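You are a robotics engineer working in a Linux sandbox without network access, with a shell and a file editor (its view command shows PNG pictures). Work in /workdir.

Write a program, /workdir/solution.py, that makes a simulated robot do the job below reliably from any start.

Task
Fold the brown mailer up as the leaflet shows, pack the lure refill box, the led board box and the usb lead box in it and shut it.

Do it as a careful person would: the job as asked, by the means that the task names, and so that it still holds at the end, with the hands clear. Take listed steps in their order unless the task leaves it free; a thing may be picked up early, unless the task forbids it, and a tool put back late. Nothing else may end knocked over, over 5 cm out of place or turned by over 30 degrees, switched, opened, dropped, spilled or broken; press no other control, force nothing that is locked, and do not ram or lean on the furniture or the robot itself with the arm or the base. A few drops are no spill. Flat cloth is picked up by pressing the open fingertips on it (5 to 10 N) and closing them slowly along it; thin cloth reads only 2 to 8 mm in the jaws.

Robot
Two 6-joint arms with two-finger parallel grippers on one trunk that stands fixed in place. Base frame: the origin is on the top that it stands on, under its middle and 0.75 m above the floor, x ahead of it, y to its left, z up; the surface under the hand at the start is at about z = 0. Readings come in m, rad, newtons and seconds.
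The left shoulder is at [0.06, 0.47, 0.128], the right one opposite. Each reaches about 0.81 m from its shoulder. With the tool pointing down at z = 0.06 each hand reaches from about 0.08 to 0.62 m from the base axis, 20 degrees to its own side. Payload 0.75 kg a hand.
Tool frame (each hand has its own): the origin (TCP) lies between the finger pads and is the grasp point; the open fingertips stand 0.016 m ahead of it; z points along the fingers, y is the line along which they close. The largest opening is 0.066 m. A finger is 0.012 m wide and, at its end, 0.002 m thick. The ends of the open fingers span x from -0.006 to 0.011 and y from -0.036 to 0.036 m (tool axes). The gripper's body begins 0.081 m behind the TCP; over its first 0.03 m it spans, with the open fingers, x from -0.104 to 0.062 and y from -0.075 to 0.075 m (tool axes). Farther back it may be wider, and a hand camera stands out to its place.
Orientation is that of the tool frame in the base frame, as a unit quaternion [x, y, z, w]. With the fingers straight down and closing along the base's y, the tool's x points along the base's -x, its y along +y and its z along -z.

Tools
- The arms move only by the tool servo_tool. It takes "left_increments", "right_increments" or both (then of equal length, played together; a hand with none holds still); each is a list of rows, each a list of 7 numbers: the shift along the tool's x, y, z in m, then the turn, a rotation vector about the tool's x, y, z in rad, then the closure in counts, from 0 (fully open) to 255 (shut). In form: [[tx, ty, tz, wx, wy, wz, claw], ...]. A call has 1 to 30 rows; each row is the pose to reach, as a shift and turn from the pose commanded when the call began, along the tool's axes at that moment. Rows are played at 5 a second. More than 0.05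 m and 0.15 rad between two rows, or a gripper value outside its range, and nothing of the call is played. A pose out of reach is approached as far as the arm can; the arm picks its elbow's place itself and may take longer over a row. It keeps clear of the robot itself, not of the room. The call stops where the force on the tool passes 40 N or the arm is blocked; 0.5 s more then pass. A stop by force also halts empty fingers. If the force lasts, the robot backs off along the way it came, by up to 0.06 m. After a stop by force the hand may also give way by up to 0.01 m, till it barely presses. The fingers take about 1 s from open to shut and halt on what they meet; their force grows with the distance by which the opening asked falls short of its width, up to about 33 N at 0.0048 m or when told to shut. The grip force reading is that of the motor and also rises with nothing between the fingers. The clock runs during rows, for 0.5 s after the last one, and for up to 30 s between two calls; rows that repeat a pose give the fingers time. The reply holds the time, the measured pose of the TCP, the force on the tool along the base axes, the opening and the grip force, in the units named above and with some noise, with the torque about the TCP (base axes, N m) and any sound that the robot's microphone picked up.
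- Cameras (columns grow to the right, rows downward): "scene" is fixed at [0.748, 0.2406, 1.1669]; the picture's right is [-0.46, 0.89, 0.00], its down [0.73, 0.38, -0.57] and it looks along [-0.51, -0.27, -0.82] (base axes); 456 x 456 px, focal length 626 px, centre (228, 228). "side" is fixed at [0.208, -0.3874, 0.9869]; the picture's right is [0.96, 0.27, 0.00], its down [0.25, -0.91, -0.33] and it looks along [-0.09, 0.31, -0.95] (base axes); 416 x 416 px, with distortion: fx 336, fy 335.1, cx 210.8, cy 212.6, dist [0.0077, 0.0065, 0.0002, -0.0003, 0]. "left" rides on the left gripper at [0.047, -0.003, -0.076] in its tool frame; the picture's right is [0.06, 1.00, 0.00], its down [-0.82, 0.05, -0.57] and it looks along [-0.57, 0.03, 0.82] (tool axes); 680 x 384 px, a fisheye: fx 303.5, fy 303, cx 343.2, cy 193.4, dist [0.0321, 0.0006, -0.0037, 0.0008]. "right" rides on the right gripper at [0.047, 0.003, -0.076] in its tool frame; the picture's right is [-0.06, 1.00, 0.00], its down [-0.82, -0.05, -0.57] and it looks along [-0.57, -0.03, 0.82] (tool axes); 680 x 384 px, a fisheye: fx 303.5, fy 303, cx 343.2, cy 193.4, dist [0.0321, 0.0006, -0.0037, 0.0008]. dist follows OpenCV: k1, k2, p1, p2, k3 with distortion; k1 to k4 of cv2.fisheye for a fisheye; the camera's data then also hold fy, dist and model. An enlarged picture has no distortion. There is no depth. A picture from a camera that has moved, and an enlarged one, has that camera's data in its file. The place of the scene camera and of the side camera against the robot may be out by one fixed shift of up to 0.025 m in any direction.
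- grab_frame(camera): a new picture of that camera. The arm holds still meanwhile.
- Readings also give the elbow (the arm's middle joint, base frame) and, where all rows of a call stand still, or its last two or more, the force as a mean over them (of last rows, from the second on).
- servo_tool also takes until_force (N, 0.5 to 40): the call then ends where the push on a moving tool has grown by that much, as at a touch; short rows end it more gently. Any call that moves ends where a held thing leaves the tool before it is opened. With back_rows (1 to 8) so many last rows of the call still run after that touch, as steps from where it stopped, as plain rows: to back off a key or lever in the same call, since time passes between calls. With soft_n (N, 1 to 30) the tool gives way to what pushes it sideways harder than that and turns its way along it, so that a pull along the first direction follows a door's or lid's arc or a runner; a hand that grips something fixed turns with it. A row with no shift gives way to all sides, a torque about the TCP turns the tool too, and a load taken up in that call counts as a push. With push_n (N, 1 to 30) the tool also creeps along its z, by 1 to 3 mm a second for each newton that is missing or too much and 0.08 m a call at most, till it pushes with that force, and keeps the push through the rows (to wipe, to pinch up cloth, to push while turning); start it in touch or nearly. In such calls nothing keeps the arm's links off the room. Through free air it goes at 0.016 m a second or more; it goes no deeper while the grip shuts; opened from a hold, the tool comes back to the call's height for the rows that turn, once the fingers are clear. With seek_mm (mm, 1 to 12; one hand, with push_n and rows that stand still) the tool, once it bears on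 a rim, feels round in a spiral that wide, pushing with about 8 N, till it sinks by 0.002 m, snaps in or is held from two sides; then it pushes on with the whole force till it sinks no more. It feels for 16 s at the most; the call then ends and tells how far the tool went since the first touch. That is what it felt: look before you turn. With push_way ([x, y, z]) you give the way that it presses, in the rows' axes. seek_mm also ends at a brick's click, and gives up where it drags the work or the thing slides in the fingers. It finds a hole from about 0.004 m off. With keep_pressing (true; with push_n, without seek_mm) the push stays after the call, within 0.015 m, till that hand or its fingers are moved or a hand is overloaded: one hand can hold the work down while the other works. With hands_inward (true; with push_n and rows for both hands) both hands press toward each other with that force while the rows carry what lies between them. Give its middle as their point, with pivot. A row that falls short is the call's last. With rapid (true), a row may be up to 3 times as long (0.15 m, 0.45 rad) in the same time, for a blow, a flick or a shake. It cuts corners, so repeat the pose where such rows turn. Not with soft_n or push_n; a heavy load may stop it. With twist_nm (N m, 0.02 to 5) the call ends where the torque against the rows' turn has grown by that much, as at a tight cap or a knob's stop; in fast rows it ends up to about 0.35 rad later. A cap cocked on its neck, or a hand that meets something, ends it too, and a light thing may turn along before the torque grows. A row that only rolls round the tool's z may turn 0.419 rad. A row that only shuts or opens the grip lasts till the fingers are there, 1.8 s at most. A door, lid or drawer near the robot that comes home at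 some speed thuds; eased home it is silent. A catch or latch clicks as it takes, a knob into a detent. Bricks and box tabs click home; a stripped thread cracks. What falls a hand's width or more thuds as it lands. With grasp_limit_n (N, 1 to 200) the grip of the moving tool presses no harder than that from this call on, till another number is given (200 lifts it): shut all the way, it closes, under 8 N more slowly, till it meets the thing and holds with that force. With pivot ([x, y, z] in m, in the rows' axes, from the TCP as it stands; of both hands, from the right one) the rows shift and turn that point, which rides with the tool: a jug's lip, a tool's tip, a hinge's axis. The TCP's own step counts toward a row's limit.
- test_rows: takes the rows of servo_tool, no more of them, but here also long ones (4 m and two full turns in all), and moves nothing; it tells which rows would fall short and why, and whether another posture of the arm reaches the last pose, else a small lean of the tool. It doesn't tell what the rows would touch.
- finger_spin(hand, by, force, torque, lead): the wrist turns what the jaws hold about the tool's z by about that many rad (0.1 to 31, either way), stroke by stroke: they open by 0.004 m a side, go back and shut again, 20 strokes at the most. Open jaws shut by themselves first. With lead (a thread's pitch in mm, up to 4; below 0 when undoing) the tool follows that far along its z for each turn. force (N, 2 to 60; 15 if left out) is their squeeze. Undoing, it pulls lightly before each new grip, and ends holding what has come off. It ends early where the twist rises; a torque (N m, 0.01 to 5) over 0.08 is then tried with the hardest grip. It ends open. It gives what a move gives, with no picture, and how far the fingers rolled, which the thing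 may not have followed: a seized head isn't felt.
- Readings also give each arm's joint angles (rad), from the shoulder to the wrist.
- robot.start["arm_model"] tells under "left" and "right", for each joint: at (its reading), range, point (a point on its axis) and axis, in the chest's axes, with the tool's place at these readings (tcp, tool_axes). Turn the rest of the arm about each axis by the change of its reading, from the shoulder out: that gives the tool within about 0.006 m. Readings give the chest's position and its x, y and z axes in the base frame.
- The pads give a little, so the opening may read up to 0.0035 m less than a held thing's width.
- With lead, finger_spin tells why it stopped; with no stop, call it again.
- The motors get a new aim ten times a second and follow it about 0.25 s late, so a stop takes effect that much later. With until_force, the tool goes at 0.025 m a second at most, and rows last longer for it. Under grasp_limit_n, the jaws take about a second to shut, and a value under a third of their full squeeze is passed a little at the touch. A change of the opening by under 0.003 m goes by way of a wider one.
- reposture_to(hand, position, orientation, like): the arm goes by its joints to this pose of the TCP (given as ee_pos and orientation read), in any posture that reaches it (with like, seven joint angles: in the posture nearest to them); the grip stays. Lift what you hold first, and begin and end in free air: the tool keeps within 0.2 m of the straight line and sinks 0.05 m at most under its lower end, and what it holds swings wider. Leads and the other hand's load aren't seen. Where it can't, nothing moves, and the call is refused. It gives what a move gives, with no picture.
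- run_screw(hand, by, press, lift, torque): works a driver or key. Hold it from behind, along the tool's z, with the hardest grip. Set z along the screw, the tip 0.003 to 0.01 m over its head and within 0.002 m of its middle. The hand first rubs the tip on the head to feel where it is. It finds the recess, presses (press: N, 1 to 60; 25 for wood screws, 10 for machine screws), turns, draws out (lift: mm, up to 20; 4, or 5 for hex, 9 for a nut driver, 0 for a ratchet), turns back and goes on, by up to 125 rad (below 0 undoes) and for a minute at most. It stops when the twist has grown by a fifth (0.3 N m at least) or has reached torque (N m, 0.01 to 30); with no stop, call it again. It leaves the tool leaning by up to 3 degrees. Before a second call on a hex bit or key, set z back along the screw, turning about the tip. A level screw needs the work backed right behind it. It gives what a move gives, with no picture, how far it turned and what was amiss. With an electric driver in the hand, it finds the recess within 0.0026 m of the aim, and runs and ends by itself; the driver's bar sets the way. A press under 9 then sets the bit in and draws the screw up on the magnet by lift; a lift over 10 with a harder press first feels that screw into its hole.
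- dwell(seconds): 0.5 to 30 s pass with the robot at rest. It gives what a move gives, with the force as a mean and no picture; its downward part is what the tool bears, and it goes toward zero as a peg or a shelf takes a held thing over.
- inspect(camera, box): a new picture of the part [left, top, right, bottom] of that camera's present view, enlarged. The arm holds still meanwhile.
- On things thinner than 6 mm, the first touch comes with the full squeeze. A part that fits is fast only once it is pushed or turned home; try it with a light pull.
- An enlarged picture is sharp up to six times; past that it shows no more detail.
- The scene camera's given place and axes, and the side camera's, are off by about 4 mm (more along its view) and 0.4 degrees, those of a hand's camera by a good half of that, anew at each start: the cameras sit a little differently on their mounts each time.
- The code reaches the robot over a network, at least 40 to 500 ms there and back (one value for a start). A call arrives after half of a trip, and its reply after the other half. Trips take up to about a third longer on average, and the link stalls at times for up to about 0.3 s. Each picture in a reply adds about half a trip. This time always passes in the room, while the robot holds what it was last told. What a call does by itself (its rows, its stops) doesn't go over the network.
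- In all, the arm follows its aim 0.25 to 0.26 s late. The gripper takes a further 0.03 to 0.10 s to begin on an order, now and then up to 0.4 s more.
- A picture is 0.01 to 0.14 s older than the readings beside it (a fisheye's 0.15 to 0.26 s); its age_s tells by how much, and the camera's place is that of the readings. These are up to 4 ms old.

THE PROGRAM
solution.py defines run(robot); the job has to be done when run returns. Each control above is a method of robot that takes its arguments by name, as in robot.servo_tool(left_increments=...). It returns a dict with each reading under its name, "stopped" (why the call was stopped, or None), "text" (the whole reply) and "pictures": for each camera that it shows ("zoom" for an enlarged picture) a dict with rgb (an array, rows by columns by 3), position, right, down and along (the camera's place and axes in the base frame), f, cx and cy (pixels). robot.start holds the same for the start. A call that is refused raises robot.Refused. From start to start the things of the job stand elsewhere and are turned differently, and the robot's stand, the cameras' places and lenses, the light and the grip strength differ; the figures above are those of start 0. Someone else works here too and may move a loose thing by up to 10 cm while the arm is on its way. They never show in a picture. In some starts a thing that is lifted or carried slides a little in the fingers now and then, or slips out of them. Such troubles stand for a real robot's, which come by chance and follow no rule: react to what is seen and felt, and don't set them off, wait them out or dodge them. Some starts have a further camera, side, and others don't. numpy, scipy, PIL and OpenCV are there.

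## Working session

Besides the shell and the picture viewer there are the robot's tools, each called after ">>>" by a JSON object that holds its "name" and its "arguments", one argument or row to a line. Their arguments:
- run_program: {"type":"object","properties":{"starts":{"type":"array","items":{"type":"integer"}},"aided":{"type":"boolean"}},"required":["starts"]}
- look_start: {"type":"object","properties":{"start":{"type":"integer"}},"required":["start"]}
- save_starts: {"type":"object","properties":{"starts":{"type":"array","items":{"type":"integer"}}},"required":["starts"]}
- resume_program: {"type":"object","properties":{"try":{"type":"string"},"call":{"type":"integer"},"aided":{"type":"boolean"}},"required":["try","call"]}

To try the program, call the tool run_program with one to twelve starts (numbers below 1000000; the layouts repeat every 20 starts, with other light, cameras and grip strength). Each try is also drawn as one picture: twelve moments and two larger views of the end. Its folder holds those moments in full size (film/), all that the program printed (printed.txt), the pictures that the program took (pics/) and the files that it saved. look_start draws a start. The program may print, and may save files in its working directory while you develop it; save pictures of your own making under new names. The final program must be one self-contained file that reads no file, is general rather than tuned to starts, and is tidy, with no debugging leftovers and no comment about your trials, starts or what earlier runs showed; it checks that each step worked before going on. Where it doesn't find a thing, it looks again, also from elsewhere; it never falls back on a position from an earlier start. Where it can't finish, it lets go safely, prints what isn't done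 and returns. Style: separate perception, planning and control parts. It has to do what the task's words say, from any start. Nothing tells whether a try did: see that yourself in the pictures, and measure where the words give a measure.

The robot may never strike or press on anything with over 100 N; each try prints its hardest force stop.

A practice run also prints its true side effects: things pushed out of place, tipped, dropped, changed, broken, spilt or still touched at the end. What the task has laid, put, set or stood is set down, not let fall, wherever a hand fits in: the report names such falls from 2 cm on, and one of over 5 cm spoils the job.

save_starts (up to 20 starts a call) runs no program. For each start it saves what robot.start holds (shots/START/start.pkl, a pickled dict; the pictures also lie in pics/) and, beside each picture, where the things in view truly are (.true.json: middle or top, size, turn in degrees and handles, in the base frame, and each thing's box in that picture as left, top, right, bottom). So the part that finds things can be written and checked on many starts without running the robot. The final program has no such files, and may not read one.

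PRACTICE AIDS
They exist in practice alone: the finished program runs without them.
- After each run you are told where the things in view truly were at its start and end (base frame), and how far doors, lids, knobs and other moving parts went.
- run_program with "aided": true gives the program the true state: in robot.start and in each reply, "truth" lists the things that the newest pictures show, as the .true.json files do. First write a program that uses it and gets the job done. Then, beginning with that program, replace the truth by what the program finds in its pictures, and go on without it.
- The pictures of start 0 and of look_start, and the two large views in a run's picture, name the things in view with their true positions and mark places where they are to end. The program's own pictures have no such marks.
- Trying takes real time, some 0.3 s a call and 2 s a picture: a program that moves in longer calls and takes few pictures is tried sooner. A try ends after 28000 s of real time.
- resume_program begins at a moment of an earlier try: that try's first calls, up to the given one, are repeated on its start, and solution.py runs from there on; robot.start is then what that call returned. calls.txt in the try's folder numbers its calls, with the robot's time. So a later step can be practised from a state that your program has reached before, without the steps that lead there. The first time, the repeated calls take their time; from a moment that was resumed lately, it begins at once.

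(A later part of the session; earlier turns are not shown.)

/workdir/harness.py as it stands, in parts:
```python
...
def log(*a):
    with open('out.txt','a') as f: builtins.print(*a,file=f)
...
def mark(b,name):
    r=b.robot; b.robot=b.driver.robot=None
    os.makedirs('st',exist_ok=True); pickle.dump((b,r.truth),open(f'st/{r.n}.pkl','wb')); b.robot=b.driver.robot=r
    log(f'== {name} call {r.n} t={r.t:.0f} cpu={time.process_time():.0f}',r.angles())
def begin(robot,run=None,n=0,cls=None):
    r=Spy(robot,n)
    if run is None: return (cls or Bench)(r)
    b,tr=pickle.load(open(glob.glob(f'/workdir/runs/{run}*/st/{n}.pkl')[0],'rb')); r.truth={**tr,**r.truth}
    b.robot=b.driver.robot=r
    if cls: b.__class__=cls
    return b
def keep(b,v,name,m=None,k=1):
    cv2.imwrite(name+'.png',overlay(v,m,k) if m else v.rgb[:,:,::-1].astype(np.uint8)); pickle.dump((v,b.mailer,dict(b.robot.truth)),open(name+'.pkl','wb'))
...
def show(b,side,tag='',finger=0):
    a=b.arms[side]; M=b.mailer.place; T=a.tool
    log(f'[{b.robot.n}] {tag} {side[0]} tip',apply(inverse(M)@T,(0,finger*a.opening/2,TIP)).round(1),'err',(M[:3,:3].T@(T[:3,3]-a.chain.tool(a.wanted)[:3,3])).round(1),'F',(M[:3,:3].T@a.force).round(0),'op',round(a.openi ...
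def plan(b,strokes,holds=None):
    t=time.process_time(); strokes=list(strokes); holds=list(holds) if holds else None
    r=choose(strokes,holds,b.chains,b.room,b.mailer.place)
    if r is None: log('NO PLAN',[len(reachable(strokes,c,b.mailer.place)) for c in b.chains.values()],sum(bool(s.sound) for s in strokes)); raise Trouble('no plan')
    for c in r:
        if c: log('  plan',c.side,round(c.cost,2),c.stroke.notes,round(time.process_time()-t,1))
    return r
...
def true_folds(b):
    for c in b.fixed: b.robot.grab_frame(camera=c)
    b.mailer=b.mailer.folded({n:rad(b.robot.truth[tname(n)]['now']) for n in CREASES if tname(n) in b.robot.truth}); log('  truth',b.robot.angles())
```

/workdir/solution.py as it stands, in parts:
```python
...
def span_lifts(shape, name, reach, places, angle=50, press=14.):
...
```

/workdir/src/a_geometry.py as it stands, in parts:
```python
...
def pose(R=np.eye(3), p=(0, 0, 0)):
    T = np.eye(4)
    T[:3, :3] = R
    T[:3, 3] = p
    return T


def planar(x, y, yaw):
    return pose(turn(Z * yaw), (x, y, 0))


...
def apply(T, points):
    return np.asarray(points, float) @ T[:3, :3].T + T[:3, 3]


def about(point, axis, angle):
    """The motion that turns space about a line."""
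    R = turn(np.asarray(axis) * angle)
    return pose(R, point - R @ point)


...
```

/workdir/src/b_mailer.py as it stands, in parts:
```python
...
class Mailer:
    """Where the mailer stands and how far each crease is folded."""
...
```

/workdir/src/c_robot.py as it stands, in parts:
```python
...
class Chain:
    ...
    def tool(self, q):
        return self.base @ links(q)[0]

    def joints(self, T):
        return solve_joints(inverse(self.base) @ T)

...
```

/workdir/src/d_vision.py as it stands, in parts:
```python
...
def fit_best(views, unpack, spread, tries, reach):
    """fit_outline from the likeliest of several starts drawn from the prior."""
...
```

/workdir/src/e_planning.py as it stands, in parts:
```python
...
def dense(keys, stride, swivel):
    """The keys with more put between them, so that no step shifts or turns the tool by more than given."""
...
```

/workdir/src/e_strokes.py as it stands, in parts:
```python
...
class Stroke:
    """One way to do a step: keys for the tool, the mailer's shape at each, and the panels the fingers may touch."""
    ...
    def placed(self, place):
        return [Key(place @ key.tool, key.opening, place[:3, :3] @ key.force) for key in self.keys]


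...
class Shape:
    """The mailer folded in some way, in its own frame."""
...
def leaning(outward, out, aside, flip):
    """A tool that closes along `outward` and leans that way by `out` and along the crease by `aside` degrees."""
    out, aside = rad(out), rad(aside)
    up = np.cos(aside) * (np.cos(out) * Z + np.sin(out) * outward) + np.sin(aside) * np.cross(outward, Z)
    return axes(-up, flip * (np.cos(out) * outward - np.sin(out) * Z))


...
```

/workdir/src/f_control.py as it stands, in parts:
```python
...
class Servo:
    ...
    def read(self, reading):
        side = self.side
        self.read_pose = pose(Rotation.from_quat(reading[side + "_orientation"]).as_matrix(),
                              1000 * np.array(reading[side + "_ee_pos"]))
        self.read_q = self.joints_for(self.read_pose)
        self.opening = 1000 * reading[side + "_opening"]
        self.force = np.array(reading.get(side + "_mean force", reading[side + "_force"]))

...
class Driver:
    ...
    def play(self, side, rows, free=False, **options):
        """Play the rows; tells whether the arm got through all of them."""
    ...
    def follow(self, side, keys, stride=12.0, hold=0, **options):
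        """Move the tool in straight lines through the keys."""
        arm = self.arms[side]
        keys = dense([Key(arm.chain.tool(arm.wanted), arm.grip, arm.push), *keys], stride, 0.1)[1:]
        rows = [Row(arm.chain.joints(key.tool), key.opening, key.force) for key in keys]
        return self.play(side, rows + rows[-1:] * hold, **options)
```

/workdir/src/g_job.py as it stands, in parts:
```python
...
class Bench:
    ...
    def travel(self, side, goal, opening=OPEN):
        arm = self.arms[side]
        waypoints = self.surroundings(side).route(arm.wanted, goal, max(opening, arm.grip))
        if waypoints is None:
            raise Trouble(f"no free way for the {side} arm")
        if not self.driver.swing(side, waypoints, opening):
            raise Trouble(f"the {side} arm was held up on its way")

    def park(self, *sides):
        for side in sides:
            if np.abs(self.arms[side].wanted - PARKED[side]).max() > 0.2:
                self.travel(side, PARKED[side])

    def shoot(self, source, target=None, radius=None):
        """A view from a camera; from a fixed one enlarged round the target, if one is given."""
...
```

```bash
cd /workdir; ./o 3 400 a b c
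```

```text
/workdir/runs/019_start8
  plan right 0.11 {'along': 65, 'aside': 0, 'flip': 1} 0.2
[43] over r tip [-65.1 -62.2   5.3] err [ 1.6 -2.  -1.4] F [-2. -1.  2.] op 66.0 |  | [206, -16, 2] -109 t0
[44] press r tip [-64.9 -61.6   2.3] err [ 1.9 -1.6 -0.9] F [-5. -1. 22.] op 65.9 |  | [206, -16, 2] -109 t0
[45] grip r tip [-64.9 -63.    2.2] err [ 2.2 -2.7 -1. ] F [-5. -3. 14.] op 58.1 |  | [205, -16, 2] -109 t0
[47] k4 r tip [-64.7 -62.6   2.8] err [ 2.3 -2.8 -1.4] F [-4. -3. 15.] op 58.1 | FW=9 | [205, -16, 2] -109 t0
[48] k5 r tip [-64.1 -62.7   2.6] err [ 3.  -1.1 -2.8] F [-6. -5. 13.] op 53.1 |  | [205, -16, 2] -109 t0
[49] k6 r tip [-63.9 -62.4   2.6] err [ 2.9 -0.  -4.7] F [-5. -1. 20.] op 49.0 |  | [205, -16, 2] -109 t0
[50] k8 r tip [-63.5 -62.4   3.4] err [ 3.2 -2.4 -6. ] F [ 8. -4. 17.] op 48.1 |  | [205, -16, 2] -109 t0
  truth |  | [207, -16, 2] -109 t0
== lifted call 55 t=229 cpu=3 |  | [207, -16, 2] -109 t0
```

View /workdir/my/g.png

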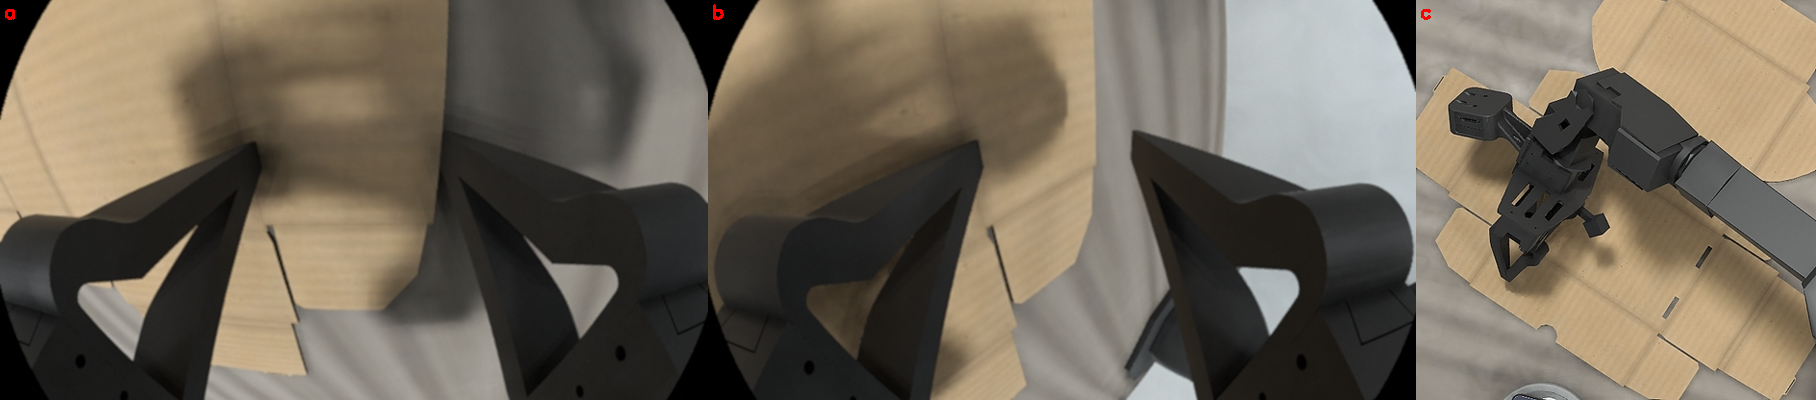

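```bash
cd /workdir; python3 - <<'E'
s=open('solution.py').read()
s=s[:s.index('def run')]+'''def lift(b,name,reach,places,grip,press,steps=0.1):
    S=Shape(b.mailer.folds)
    w,h=plan(b,span_lifts(S,name,reach,places,press=press))
    keys=w.stroke.placed(b.mailer.place); s=w.side; f=-w.stroke.notes['flip']
    b.travel(s,w.joints[0],keys[0].opening)
    b.driver.follow(s,keys[1:2],hold=1)
    b.driver.follow(s,keys[2:3],hold=1); show(b,s,'press',f)
    a=b.arms[s]
    def go(ks,op,**o):
        ks=dense([Key(a.chain.tool(a.wanted),a.grip,a.push),*ks],8,steps)[1:]
        b.driver.play(s,[Row(a.chain.joints(k.tool),op,k.force) for k in ks],**o)
    go([keys[3]]*5,50,grasp_limit_n=grip); show(b,s,'grip',f)
    go(keys[4:9],50); show(b,s,'up',f)
    b.driver.follow(s,keys[9:],grasp_limit_n=200); true_folds(b)
    return b.mailer.folds[name]>rad(10)
def run(robot):
    b=begin(robot,'018_start8',41)
    for g,p in((12,14),(16,18),(22,20)):
        log('grip',g,p)
        if lift(b,'front',WALL,(-65,-35,35,65),g,p): break
    mark(b,'lifted')
    b.park('left','right')
    for g,p in((12,14),(16,18),(22,20)):
        log('grip',g,p)
        if lift(b,('inner',-1),60.5,(-10,0,10),g,p): break
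'''
open('solution.py','w').write(s)
E
```

```text
(no output)
```

>>> {"name": "resume_program", "arguments": {
  "try": "018_start8",
  "call": 41,
  "aided": true
}}

```text
start 8: the program ran to its end; ended at 252 s after 18 calls; force stops 0; side effects: none; picture: runs/020_start8/film.png
truly, at the start (base frame, m): brown mailer middle [0.206, -0.016, 0.002], turned -109.0 degrees; lure refill box middle [0.133, -0.321, 0.02], turned -94.0 degrees; brown mailer inside top [0.21, -0.018, 0.003], turned -109.0 degrees; led board box middle [0.221, -0.322, 0.02], turned -91.0 degrees; usb lead box middle [0.309, -0.322, 0.021], turned -87.0 degrees; spares board middle [0.221, -0.322, 0.006], turned -91.0 degrees; brown mailer right lid wing middle [0.338, -0.172, 0.002], turned to 0.0 degrees (shut 90.0, open 0.0); brown mailer right back ear middle [0.251, -0.153, 0.002], turned to 0.0 degrees (shut 90.0, open 0.0); brown mailer right inner wall middle [0.143, -0.2, 0.002], turned to 0.0 degrees (shut 90.0, open 0.0); brown mailer left inner wall middle [0.269, 0.167, 0.002], turned to 0.0 degrees (shut 90.0, open 0.0); brown mailer right wall top middle [0.154, -0.168, 0.002], turned to 0.0 degrees (shut 90.0, open 0.0); brown mailer right outer wall middle [0.166, -0.135, 0.002], turned to -0.0 degrees (shut 90.0, open 0.0); brown mailer left wall top middle [0.258, 0.135, 0.002], turned to 0.0 degrees (shut 90.0, open 0.0); brown mailer lid middle [0.371, -0.073, 0.002], turned to -0.0 degrees (shut 90.0, open 0.0); brown mailer tuck flap middle [0.449, -0.099, 0.002], turned to -0.0 degrees (shut 90.0, open 0.0); brown mailer back wall middle [0.29, -0.045, 0.002], turned to -0.0 degrees (shut 90.0, open 0.0)
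truly, at the end (base frame, m): brown mailer middle [0.207, -0.018, 0.002], turned -109.0 degrees; lure refill box middle [0.133, -0.321, 0.02], turned -94.0 degrees; led board box middle [0.221, -0.322, 0.02], turned -91.0 degrees; usb lead box middle [0.309, -0.322, 0.021], turned -87.0 degrees; brown mailer left wall top middle [0.258, 0.134, 0.002], turned to -0.4 degrees (shut 90.0, open 0.0); brown mailer left inner wall middle [0.269, 0.165, 0.012], turned to 19.7 degrees (shut 90.0, open 0.0); brown mailer left outer wall middle [0.247, 0.101, 0.002], turned to 0.0 degrees (shut 90.0, open 0.0); brown mailer left front ear middle [0.163, 0.119, 0.012], turned to 0.0 degrees (shut 90.0, open 0.0); brown mailer left back ear middle [0.326, 0.064, 0.002], turned to 0.0 degrees (shut 90.0, open 0.0); brown mailer front wall middle [0.126, 0.01, 0.012], turned to 19.8 degrees (shut 90.0, open 0.0); brown mailer back wall middle [0.291, -0.046, 0.002], turned to -0.0 degrees (shut 90.0, open 0.0); brown mailer left lid wing middle [0.406, 0.026, 0.002], turned to 0.0 degrees (shut 90.0, open 0.0); brown mailer lid middle [0.372, -0.073, 0.002], turned to 0.0 degrees (shut 90.0, open 0.0); brown mailer right front ear middle [0.09, -0.099, 0.012], turned to 0.0 degrees (shut 90.0, open 0.0); brown mailer right outer wall middle [0.167, -0.136, 0.002], turned to 0.0 degrees (shut 90.0, open 0.0); brown mailer right back ear middle [0.252, -0.154, 0.002], turned to 0.0 degrees (shut 90.0, open 0.0)
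truly, parts that move: brown mailer right lid wing turns from 90 (shut) to 0 (open) degrees: 0 at the start, 0 to 0 on the way, 0 at the end; brown mailer right back ear turns from 90 (shut) to 0 (open) degrees: 0 at the start, 0 to 0 on the way, 0 at the end; brown mailer right inner wall turns from 90 (shut) to 0 (open) degrees: 0 at the start, 0 to 0 on the way, -0 at the end; brown mailer left inner wall turns from 90 (shut) to 0 (open) degrees: 0 at the start, 0 to 48 on the way, 19.7 at the end; brown mailer right wall top turns from 90 (shut) to 0 (open) degrees: 0 at the start, 0 to 0 on the way, -0 at the end; brown mailer right outer wall turns from 90 (shut) to 0 (open) degrees: -0 at the start, -0 to 0.1 on the way, 0 at the end; brown mailer left wall top turns from 90 (shut) to 0 (open) degrees: 0 at the start, -0.4 to 0.6 on the way, -0.4 at the end; brown mailer lid turns from 90 (shut) to 0 (open) degrees: -0 at the start, -0 to -0 on the way, 0 at the end
```

```bash
cd /workdir; ./o
```

```text
/workdir/runs/020_start8
grip 12 14
  plan right 0.11 {'along': 65, 'aside': 0, 'flip': 1} 0.4
[44] press r tip [-64.6 -61.9   2.3] err [ 2.2 -1.9 -0.9] F [-4. -2. 24.] op 66.0 |  | [206, -16, 2] -109 t0
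[45] grip r tip [-64.8 -64.5   2.2] err [ 2.3 -3.7 -1. ] F [-5. -3. 14.] op 57.3 |  | [204, -15, 2] -109 t0
[46] up r tip [-64.  -61.9   5.6] err [ 2.8 -4.9 -0.7] F [12. -5. 20.] op 56.9 | FW=48 | [205, -15, 2] -108 t0
  truth | FW=20 | [206, -14, 2] -109 t0
== lifted call 49 t=224 cpu=3 | FW=20 | [206, -14, 2] -109 t0
grip 12 14
  plan left 0.39 {'along': -10, 'aside': 0, 'flip': -1} 0.2
[54] press l tip [-165.1  -14.1    1.5] err [-0.9 -2.3 -1.4] F [ 2.  1. 17.] op 66.0 | FW=20 | [206, -14, 2] -109 t0
[55] grip l tip [-165.6  -14.2    1.8] err [-2.2 -2.6 -1.1] F [-4. -4. 14.] op 60.7 | FW=20 | [206, -14, 2] -109 t0
[56] up l tip [-162.4  -12.     3.2] err [-0.5 -0.4 -0.6] F [-12.  -7.  24.] op 58.3 | FW=20 LIW=48 | [207, -17, 2] -109 t0
  truth | FW=20 LIW=20 | [207, -18, 2] -109 t0
```

View /workdir/my/leaf.png

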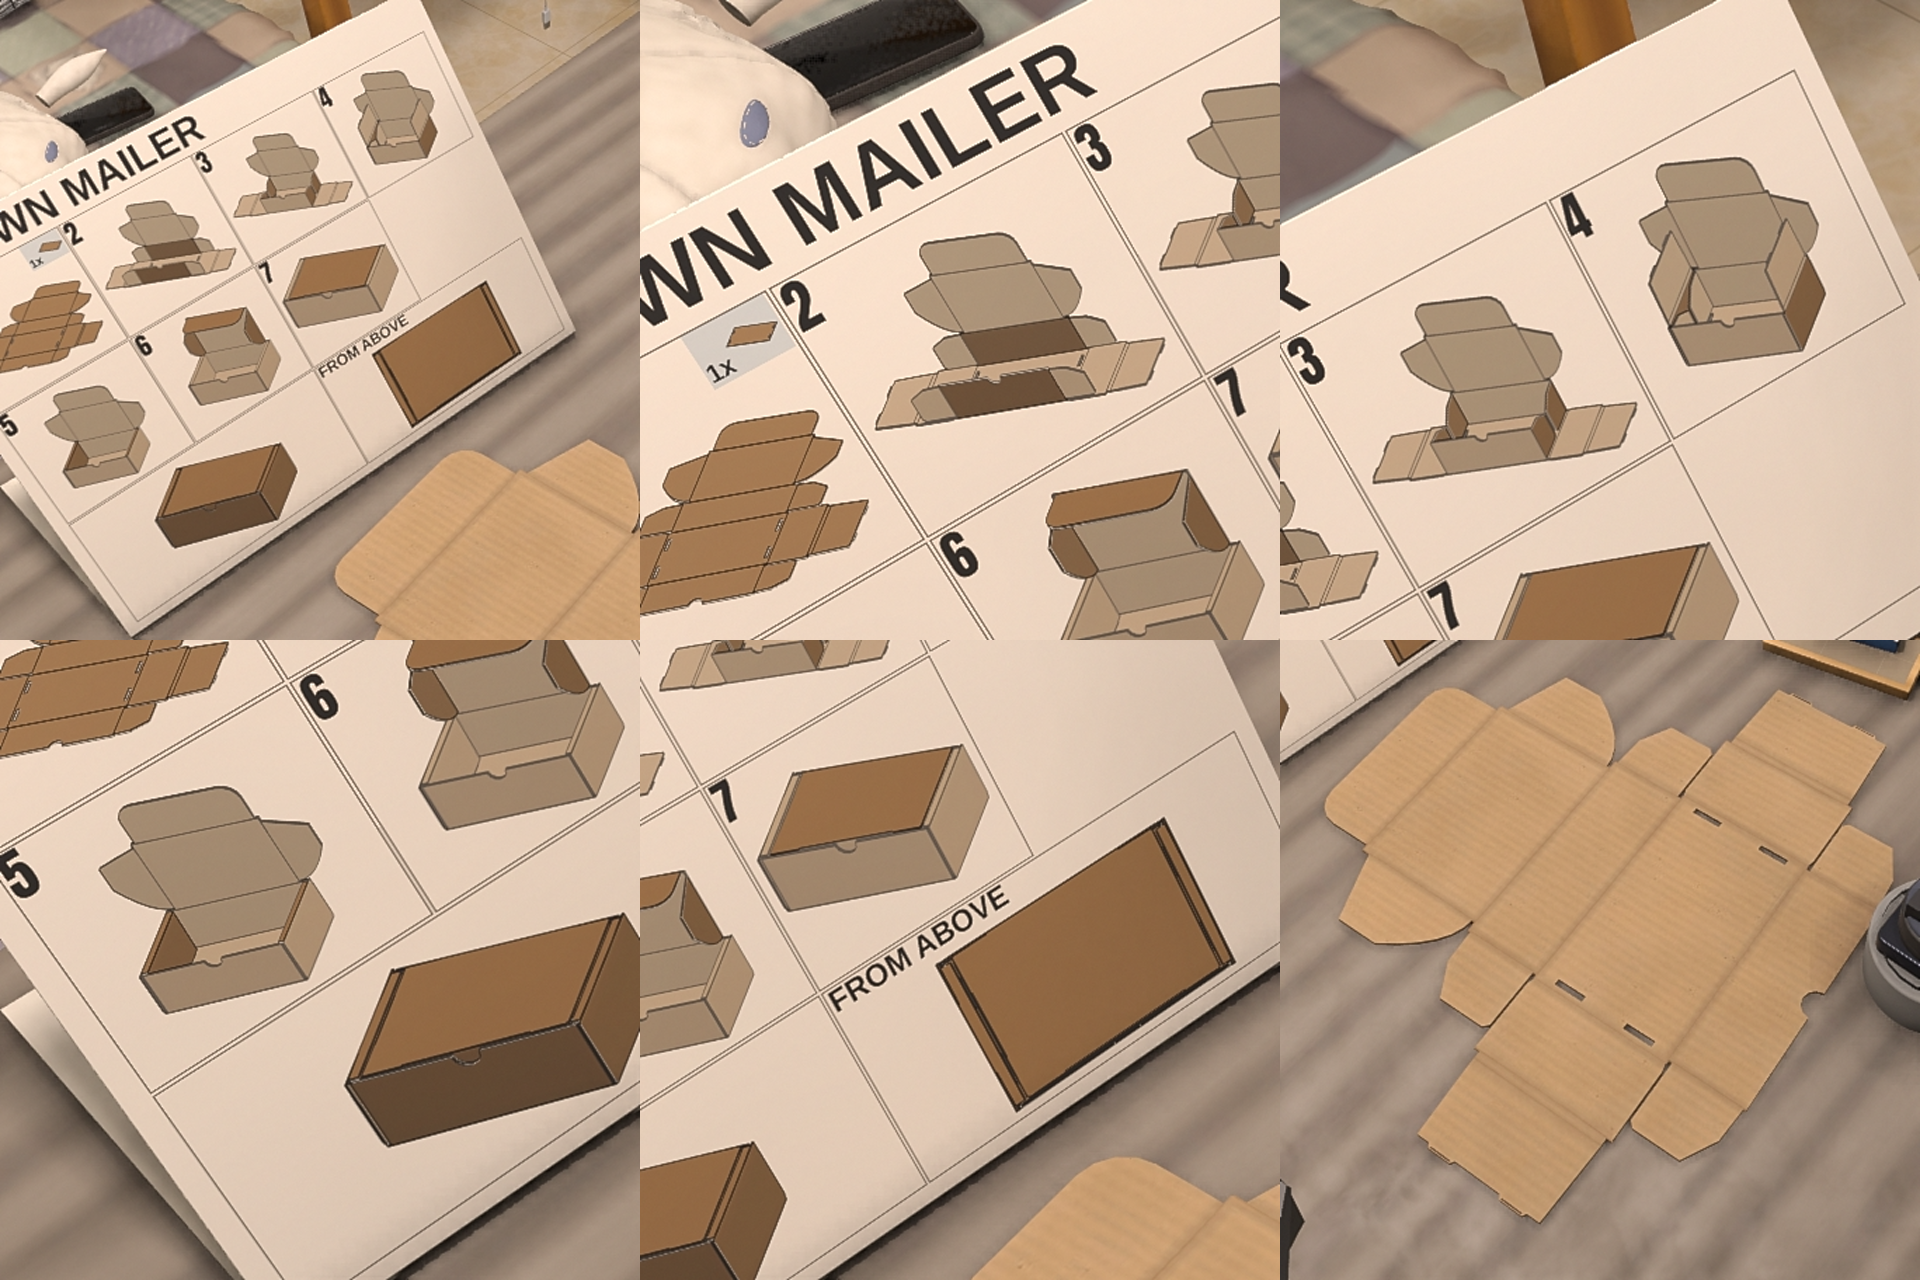

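```bash
cd /workdir; cat > exp.py <<'E'
from harness import *
def scissors(shape, name, reach, places, lean, lead=None, press=14.):
    """One fingertip stands in the crease while the other takes the panel's end round."""
    panel, start = PANELS[name], np.degrees(shape.folds[name])
    lead = start if lead is None else lead
    seat = max(reach * np.cos(rad(start)) - 59, -3.0)
    def span(a): return reach*np.cos(rad(a)) + 1.5*np.sin(rad(a)) - seat
    for along, aside, flip in itertools.product(places, (-36, -18, 0, 18, 36), (-1, 1)):
        stroke = Stroke([name, panel.parent], abs(aside) / 40, along=along, aside=aside, flip=flip)
        anvil = panel.hinge + along * panel.axis + seat * panel.outward + (CARD/2+6*abs(np.sin(rad(aside))))*Z
        R = leaning(panel.outward, 2.3 if start<8 else 0, aside, flip)
        wide=min(span(start)+16,65)
        stroke.add(shape, R, anvil+(12+reach*np.sin(rad(start)))*Z, wide, -flip)
        stroke.add(shape, R, anvil+4*Z, wide, -flip)
        stroke.add(shape, R, anvil, wide, -flip, -press*Z)
        stroke.add(shape, R, anvil, span(start), -flip, -press*Z)
        for k in np.linspace(0,1,6)[1:]:
            a=start+(lead-start)*k
            raised=shape.but({name:a+lean*k}); G=about(panel.hinge,panel.axis,rad(lean*k))
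            p=apply(G,anvil) if seat>0 else anvil
            stroke.add(raised, G[:3,:3]@R, p, span(a), -flip, -press*Z)
        back=shape.but({name:max(lead+lean-38,20)})
        stroke.add(back,R,anvil+2*Z,min(span(lead+lean-40)+12,66) ,-flip)
        stroke.add(back,R,anvil+(10+reach*np.sin(back.folds[name]))*Z,min(span(lead+lean-40)+12,66),-flip)
        yield stroke
def go(b,s,ks,under=0,stride=8,sw=0.1,hold=0,**o):
    a=b.arms[s]
    ks=dense([Key(a.chain.tool(a.wanted),a.grip+under*(a.grip<60 and getattr(a,'under',0)),a.push),*ks],stride,sw)[1:]; a.under=1 if under else 0
    rows=[Row(a.chain.joints(k.tool),max(k.opening-under,0),k.force) for k in ks]
    return b.driver.play(s,rows+rows[-1:]*hold,**o)
def look(b,tag=None,park=True):
    if park: b.park('left','right')
    V=[b.shoot(c,apply(b.mailer.place,(0,30,50)),250) for c in b.fixed]
    true_folds(b); m=b.mailer
    def unpack(x): return Mailer(m.place@planar(*x),m.folds),[v.pose for v in V]
    f=fit_best(V,unpack,vec(8,8,.05),60,20); b.mailer=unpack(f.x)[0]
    log('  moved',(f.x*vec(1,1,57.3)).round(1),'share',round(f.share,2))
    if tag:
        for v in V: keep(b,v,tag+'_'+v.source)
E
cat > solution.py <<'E'
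import sys; sys.path.insert(0,'/workdir')
from exp import *
def lift(b,name,reach,places,lean,lead=None,wait=0):
    S=Shape(b.mailer.folds)
    w,h=plan(b,scissors(S,name,reach,places,lean,lead))
    keys=w.stroke.placed(b.mailer.place); s=w.side; f=-w.stroke.notes['flip']
    b.travel(s,w.joints[0],keys[0].opening)
    go(b,s,keys[1:3],hold=1); show(b,s,'press',f)
    go(b,s,keys[3:4],7,hold=4,grasp_limit_n=12); show(b,s,'grip',f)
    go(b,s,keys[4:9],7); show(b,s,'up',f)
    if wait: b.robot.dwell(seconds=wait)
    go(b,s,keys[9:],grasp_limit_n=200); true_folds(b)
def run(robot):
    b=begin(robot,'020',49); look(b)
    P=(-65,-35,35,65)
    lift(b,'front',WALL,P,50)
    lift(b,'front',WALL,P,50)
    lift(b,'front',WALL,P,38,90)
    look(b,'a'); mark(b,'front')
    lift(b,'tuck',56.3,(-40,0,40),50,wait=30)
    look(b,'b'); mark(b,'tuck')
E
```

```text
(no output)
```

>>> {"name": "resume_program", "arguments": {
  "try": "020_start8",
  "call": 49,
  "aided": true
}}

```text
start 8: the program crashed; ended at 292 s after 31 calls; force stops 0; side effects: none; picture: runs/021_start8/film.png
truly, at the start (base frame, m): brown mailer middle [0.206, -0.016, 0.002], turned -109.0 degrees; lure refill box middle [0.133, -0.321, 0.02], turned -94.0 degrees; brown mailer inside top [0.21, -0.018, 0.003], turned -109.0 degrees; led board box middle [0.221, -0.322, 0.02], turned -91.0 degrees; usb lead box middle [0.309, -0.322, 0.021], turned -87.0 degrees; spares board middle [0.221, -0.322, 0.006], turned -91.0 degrees; brown mailer right lid wing middle [0.338, -0.172, 0.002], turned to 0.0 degrees (shut 90.0, open 0.0); brown mailer right back ear middle [0.251, -0.153, 0.002], turned to 0.0 degrees (shut 90.0, open 0.0); brown mailer right inner wall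 middle [0.143, -0.2, 0.002], turned to 0.0 degrees (shut 90.0, open 0.0); brown mailer left inner wall middle [0.269, 0.167, 0.002], turned to 0.0 degrees (shut 90.0, open 0.0); brown mailer right wall top middle [0.154, -0.168, 0.002], turned to 0.0 degrees (shut 90.0, open 0.0); brown mailer right outer wall middle [0.166, -0.135, 0.002], turned to -0.0 degrees (shut 90.0, open 0.0); brown mailer left wall top middle [0.258, 0.135, 0.002], turned to 0.0 degrees (shut 90.0, open 0.0); brown mailer lid middle [0.371, -0.073, 0.002], turned to -0.0 degrees (shut 90.0, open 0.0); brown mailer tuck flap middle [0.449, -0.099, 0.002], turned to -0.0 degrees (shut 90.0, open 0.0); brown mailer back wall middle [0.29, -0.045, 0.002], turned to -0.0 degrees (shut 90.0, open 0.0)
truly, at the end (base frame, m): brown mailer middle [0.223, -0.011, 0.002], turned -110.0 degrees; lure refill box middle [0.133, -0.321, 0.02], turned -94.0 degrees; brown mailer inside top [0.227, -0.013, 0.003], turned -110.0 degrees; led board box middle [0.221, -0.322, 0.02], turned -91.0 degrees; usb lead box middle [0.309, -0.322, 0.021], turned -87.0 degrees; spares board middle [0.221, -0.322, 0.006], turned -91.0 degrees; brown mailer right inner wall middle [0.157, -0.194, 0.002], turned to -0.0 degrees (shut 90.0, open 0.0); brown mailer left inner wall middle [0.29, 0.171, 0.002], turned to -0.0 degrees (shut 90.0, open 0.0); brown mailer right wall top middle [0.168, -0.161, 0.002], turned to -0.0 degrees (shut 90.0, open 0.0); brown mailer right lid wing middle [0.351, -0.17, 0.002], turned to 0.2 degrees (shut 90.0, open 0.0); brown mailer right back ear middle [0.265, -0.149, 0.002], turned to 0.2 degrees (shut 90.0, open 0.0); brown mailer left front ear middle [0.194, 0.122, 0.027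], turned to 0.0 degrees (shut 90.0, open 0.0); brown mailer left wall top middle [0.278, 0.139, 0.002], turned to -0.0 degrees (shut 90.0, open 0.0); brown mailer right outer wall middle [0.18, -0.129, 0.002], turned to 0.0 degrees (shut 90.0, open 0.0)
truly, parts that move: brown mailer right lid wing turns from 90 (shut) to 0 (open) degrees: 0 at the start, 0 to 0.2 on the way, 0.2 at the end; brown mailer right back ear turns from 90 (shut) to 0 (open) degrees: 0 at the start, 0 to 0.2 on the way, 0.2 at the end; brown mailer right inner wall turns from 90 (shut) to 0 (open) degrees: 0 at the start, 0 to 0 on the way, -0 at the end; brown mailer left inner wall turns from 90 (shut) to 0 (open) degrees: 0 at the start, 0 to 0 on the way, -0 at the end; brown mailer right wall top turns from 90 (shut) to 0 (open) degrees: 0 at the start, 0 to 0 on the way, -0 at the end; brown mailer right outer wall turns from 90 (shut) to 0 (open) degrees: -0 at the start, -0 to 0.2 on the way, 0 at the end; brown mailer left wall top turns from 90 (shut) to 0 (open) degrees: 0 at the start, 0 to 0 on the way, -0 at the end; brown mailer lid turns from 90 (shut) to 0 (open) degrees: -0 at the start, -0 to -0 on the way, -0 at the end
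Traceback (most recent call last):
  File "solution.py", line 20, in run
    lift(b,'tuck',56.3,(-40,0,40),50,wait=30)
    ~~~~^^^^^^^^^^^^^^^^^^^^^^^^^^^^^^^^^^^^^
  File "solution.py", line 5, in lift
    w,h=plan(b,scissors(S,name,reach,places,lean,lead))
        ~~~~^^^^^^^^^^^^^^^^^^^^^^^^^^^^^^^^^^^^^^^^^^^
  File "/workdir/harness.py", line 49, in plan
    if r is None: log('NO PLAN',[len(reachable(strokes,c,b.mailer.place)) for c in b.chains.values()],sum(bool(s.sound) for s in strokes)); raise Trouble('no plan')
                                                                                                                                            ^^^^^^^^^^^^^^^^^^^^^^^^
dev.Trouble: no plan
```

```bash
cd /workdir; ./o
```

```text
/workdir/runs/021_start8
  truth | FW=20? | [206, -14, 2] -109 t0
  moved [-2.2 -0.9 -0.1] share 0.97
  plan right 0.17 {'along': 65, 'aside': 0, 'flip': 1} 0.3
[56] press r tip [-63.2 -57.2   1.9] err [ 3.9 -0.9 -1.9] F [-5. -4. 24.] op 65.3 | FW=20 | [206, -14, 2] -109 t0
[57] grip r tip [-63.3 -57.1   1.8] err [ 3.3  0.8 -1.7] F [ 9.  1. 17.] op 56.7 | FW=20 | [206, -14, 2] -109 t0
[58] up r tip [-64.9 -56.5   3.8] err [ 2.  -0.6 -1.2] F [15. -2. 22.] op 54.2 | FW=70 | [207, -13, 2] -109 t0
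  truth | FW=39 | [207, -13, 2] -109 t0
  plan right 0.01 {'along': 35, 'aside': 0, 'flip': 1} 0.3
[63] press r tip [-32.5 -55.    2.1] err [ 4.3 -1.1 -1.2] F [ 1. -2. 18.] op 63.9 | FW=39 | [207, -13, 2] -109 t0
[64] grip r tip [-33.2 -54.7   2. ] err [ 3.2  1.8 -1.3] F [11.  0. 18.] op 46.5 | FW=40 | [207, -13, 2] -109 t0
[65] up r tip [-33.5 -54.4   3.4] err [ 3.1  0.3 -3. ] F [13. -2. 22.] op 44.4 | FW=87 | [208, -12, 2] -109 t0
  truth | FW=44 | [209, -12, 2] -109 t0
  plan right 0.0 {'along': 35, 'aside': 0, 'flip': 1} 0.3
[70] press r tip [-33.3 -54.4   2. ] err [ 3.6 -1.  -1.4] F [-2. -3. 16.] op 64.8 | FW=44 | [209, -12, 2] -109 t0
[71] grip r tip [-32.9 -54.1   2.3] err [ 3.9  2.5 -1. ] F [-4. -1. 12.] op 43.0 | FW=44 | [209, -12, 2] -109 t0
[72] up r tip [-33.8 -52.8   2.6] err [ 2.8 -5.1  3.7] F [14. -5. 22.] op 17.5 | FW=104 | [210, -11, 2] -109 t0
  truth | FW=56 | [223, -11, 2] -110 t0
  truth | FW=56? | [223, -11, 2] -110 t0
  moved [-8.2 15.4 -1.2] share 0.93
== front call 80 t=290 cpu=8 | FW=56? | [223, -11, 2] -110 t0
NO PLAN [0, 1] 1
    ~~~~^^^^^^^^^^^^^^^^^^^^^^^^^^^^^^^^^^^^^
  File "solution.py", line 5, in lift
    w,h=plan(b,scissors(S,name,reach,places,lean,lead))
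        ~~~~^^^^^^^^^^^^^^^^^^^^^^^^^^^^^^^^^^^^^^^^^^^
  File "/workdir/harness.py", line 49, in plan
    if r is None: log('NO PLAN',[len(reachable(strokes,c,b.mailer.place)) for c in b.chains.values()],sum(bool(s.sound) for s in strokes)); raise Trouble('no plan')
                                                                                                                                            ^^^^^^^^^^^^^^^^^^^^^^^^
dev.Trouble: no plan
```

```bash
cd /workdir; cat > solution.py <<'E'
import sys; sys.path.insert(0,'/workdir')
from exp import *
def lift(b,name,reach,places,lean,lead=None,wait=0,tag='',g=12):
    S=Shape(b.mailer.folds)
    w,h=plan(b,scissors(S,name,reach,places,lean,lead))
    keys=w.stroke.placed(b.mailer.place); s=w.side; f=-w.stroke.notes['flip']
    b.travel(s,w.joints[0],keys[0].opening)
    go(b,s,keys[1:3],hold=1)
    go(b,s,keys[3:4],12,hold=4,grasp_limit_n=g); show(b,s,'grip',f)
    go(b,s,keys[4:9],12); show(b,s,'up',f)
    if tag: keep(b,b.shoot(s),tag)
    if wait: b.robot.dwell(seconds=wait); show(b,s,'waited',f)
    k=keys[8]; wide=Key(k.tool@pose(p=-f*Y*(66-k.opening)/2),66,k.force)
    go(b,s,[wide],hold=2,grasp_limit_n=200);show(b,s,'open',f)
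    go(b,s,[k._replace(opening=66,tool=k.tool@pose(p=-f*Y*(66-k.opening)/2)) for k in keys[9:]]); true_folds(b)
def run(robot):
    b=begin(robot,'020',49); look(b)
    P=(-65,-35,35,65)
    lift(b,'front',WALL,P,50,tag='a')
    lift(b,'front',WALL,P,50,tag='b',wait=20)
    lift(b,'front',WALL,P,38,90,tag='c',g=25)
    look(b,'d'); mark(b,'front')
E
```

```text
(no output)
```

>>> {"name": "resume_program", "arguments": {
  "try": "020_start8",
  "call": 49,
  "aided": true
}}

```text
start 8: the program ran to its end; ended at 323 s after 38 calls; force stops 0; side effects: none; picture: runs/022_start8/film.png
truly, at the start (base frame, m): brown mailer middle [0.206, -0.016, 0.002], turned -109.0 degrees; lure refill box middle [0.133, -0.321, 0.02], turned -94.0 degrees; brown mailer inside top [0.21, -0.018, 0.003], turned -109.0 degrees; led board box middle [0.221, -0.322, 0.02], turned -91.0 degrees; usb lead box middle [0.309, -0.322, 0.021], turned -87.0 degrees; spares board middle [0.221, -0.322, 0.006], turned -91.0 degrees; brown mailer right lid wing middle [0.338, -0.172, 0.002], turned to 0.0 degrees (shut 90.0, open 0.0); brown mailer right back ear middle [0.251, -0.153, 0.002], turned to 0.0 degrees (shut 90.0, open 0.0); brown mailer right inner wall middle [0.143, -0.2, 0.002], turned to 0.0 degrees (shut 90.0, open 0.0); brown mailer left inner wall middle [0.269, 0.167, 0.002], turned to 0.0 degrees (shut 90.0, open 0.0); brown mailer right wall top middle [0.154, -0.168, 0.002], turned to 0.0 degrees (shut 90.0, open 0.0); brown mailer right outer wall middle [0.166, -0.135, 0.002], turned to -0.0 degrees (shut 90.0, open 0.0); brown mailer left wall top middle [0.258, 0.135, 0.002], turned to 0.0 degrees (shut 90.0, open 0.0); brown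 mailer lid middle [0.371, -0.073, 0.002], turned to -0.0 degrees (shut 90.0, open 0.0); brown mailer tuck flap middle [0.449, -0.099, 0.002], turned to -0.0 degrees (shut 90.0, open 0.0); brown mailer back wall middle [0.29, -0.045, 0.002], turned to -0.0 degrees (shut 90.0, open 0.0)
truly, at the end (base frame, m): brown mailer middle [0.211, -0.01, 0.002], turned -109.0 degrees; lure refill box middle [0.133, -0.321, 0.02], turned -94.0 degrees; brown mailer inside top [0.214, -0.011, 0.003], turned -109.0 degrees; led board box middle [0.221, -0.322, 0.02], turned -91.0 degrees; usb lead box middle [0.309, -0.322, 0.021], turned -87.0 degrees; spares board middle [0.221, -0.322, 0.006], turned -91.0 degrees; brown mailer right inner wall middle [0.146, -0.193, 0.002], turned to -0.0 degrees (shut 90.0, open 0.0); brown mailer left inner wall middle [0.275, 0.173, 0.003], turned to -0.0 degrees (shut 90.0, open 0.0); brown mailer right wall top middle [0.158, -0.161, 0.002], turned to -0.1 degrees (shut 90.0, open 0.0); brown mailer right lid wing middle [0.341, -0.167, 0.002], turned to 0.1 degrees (shut 90.0, open 0.0); brown mailer right back ear middle [0.254, -0.147, 0.002], turned to 0.1 degrees (shut 90.0, open 0.0); brown mailer left wall top middle [0.264, 0.141, 0.002], turned to -0.0 degrees (shut 90.0, open 0.0); brown mailer left front ear middle [0.183, 0.122, 0.028], turned to 0.0 degrees (shut 90.0, open 0.0)
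truly, parts that move: brown mailer right lid wing turns from 90 (shut) to 0 (open) degrees: 0 at the start, 0 to 0.1 on the way, 0.1 at the end; brown mailer right back ear turns from 90 (shut) to 0 (open) degrees: 0 at the start, 0 to 0.1 on the way, 0.1 at the end; brown mailer right inner wall turns from 90 (shut) to 0 (open) degrees: 0 at the start, 0 to 0 on the way, -0 at the end; brown mailer left inner wall turns from 90 (shut) to 0 (open) degrees: 0 at the start, 0 to 0 on the way, -0 at the end; brown mailer right wall top turns from 90 (shut) to 0 (open) degrees: 0 at the start, -0.1 to 0 on the way, -0.1 at the end; brown mailer right outer wall turns from 90 (shut) to 0 (open) degrees: -0 at the start, -0 to 0.2 on the way, 0.2 at the end; brown mailer left wall top turns from 90 (shut) to 0 (open) degrees: 0 at the start, 0 to 0 on the way, -0 at the end; brown mailer lid turns from 90 (shut) to 0 (open) degrees: -0 at the start, -0 to -0 on the way, -0 at the end
```

```bash
cd /workdir; ./o 2 384 a b c d_scene
```

```text
/workdir/runs/022_start8
  truth | FW=20? | [206, -14, 2] -109 t0
  moved [-2.2 -0.9 -0.1] share 0.97
  plan right 0.17 {'along': 65, 'aside': 0, 'flip': 1} 0.4
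[57] grip r tip [-62.7 -57.2   1.8] err [ 3.9  0.8 -1.7] F [ 9.  1. 17.] op 56.7 | FW=20 | [206, -14, 2] -109 t0
[58] up r tip [-64.5 -56.5   3.8] err [ 2.5 -0.7 -1.1] F [13. -2. 22.] op 54.3 | FW=70 | [206, -13, 2] -109 t0
[60] open r tip [-65.4 -55.8   3.6] err [ 1.6 -1.  -0.3] F [-1. -2. 16.] op 63.8 | FW=35 | [207, -13, 2] -109 t0
  truth | FW=35 | [208, -12, 2] -110 t0
  plan right 0.01 {'along': 35, 'aside': 0, 'flip': 1} 0.4
[66] grip r tip [-34.7 -53.8   2.1] err [ 2.   2.8 -1.3] F [ 8.  1. 19.] op 48.6 | FW=38 | [207, -12, 2] -110 t0
[67] up r tip [-34.5 -54.    3.5] err [ 2.2  2.1 -4.5] F [12. -2. 20.] op 42.6 | FW=90 | [207, -12, 2] -110 t0
[69] waited r tip [-34.5 -54.    3.5] err [ 2.2  2.1 -4.5] F [12. -2. 20.] op 42.6 | FW=90 | [208, -11, 2] -110 t0
[70] open r tip [-37.1 -53.1   3.5] err [-0.1 -0.6 -0.5] F [-6. -2. 14.] op 64.5 | FW=52 | [208, -11, 2] -110 t0
  truth | FW=52 | [209, -11, 2] -110 t0
  plan right 0.0 {'along': 35, 'aside': 0, 'flip': 1} 0.3
[76] grip r tip [-33.3 -56.5   2.3] err [ 3.4  2.5 -0.9] F [-8. -0. 14.] op 31.1 | FW=56 | [207, -11, 2] -110 t0
[77] up r tip [-32.7 -56.5   2.5] err [ 3.8 -2.6 -0.9] F [13. -4. 20.] op 2.0 | FW=120 | [206, -10, 2] -109 t0
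[79] open r tip [-35.3 -52.1   3.4] err [ 1.9  0.8 -0.8] F [-2. -1. 13.] op 64.3 | FW=63 | [210, -9, 2] -109 t0
  truth | FW=63 | [211, -10, 2] -109 t0
  truth | FW=63? | [211, -10, 2] -109 t0
  moved [-5.6  2.9 -0.5] share 0.85
== front call 87 t=321 cpu=9 | FW=63? | [211, -10, 2] -109 t0
```

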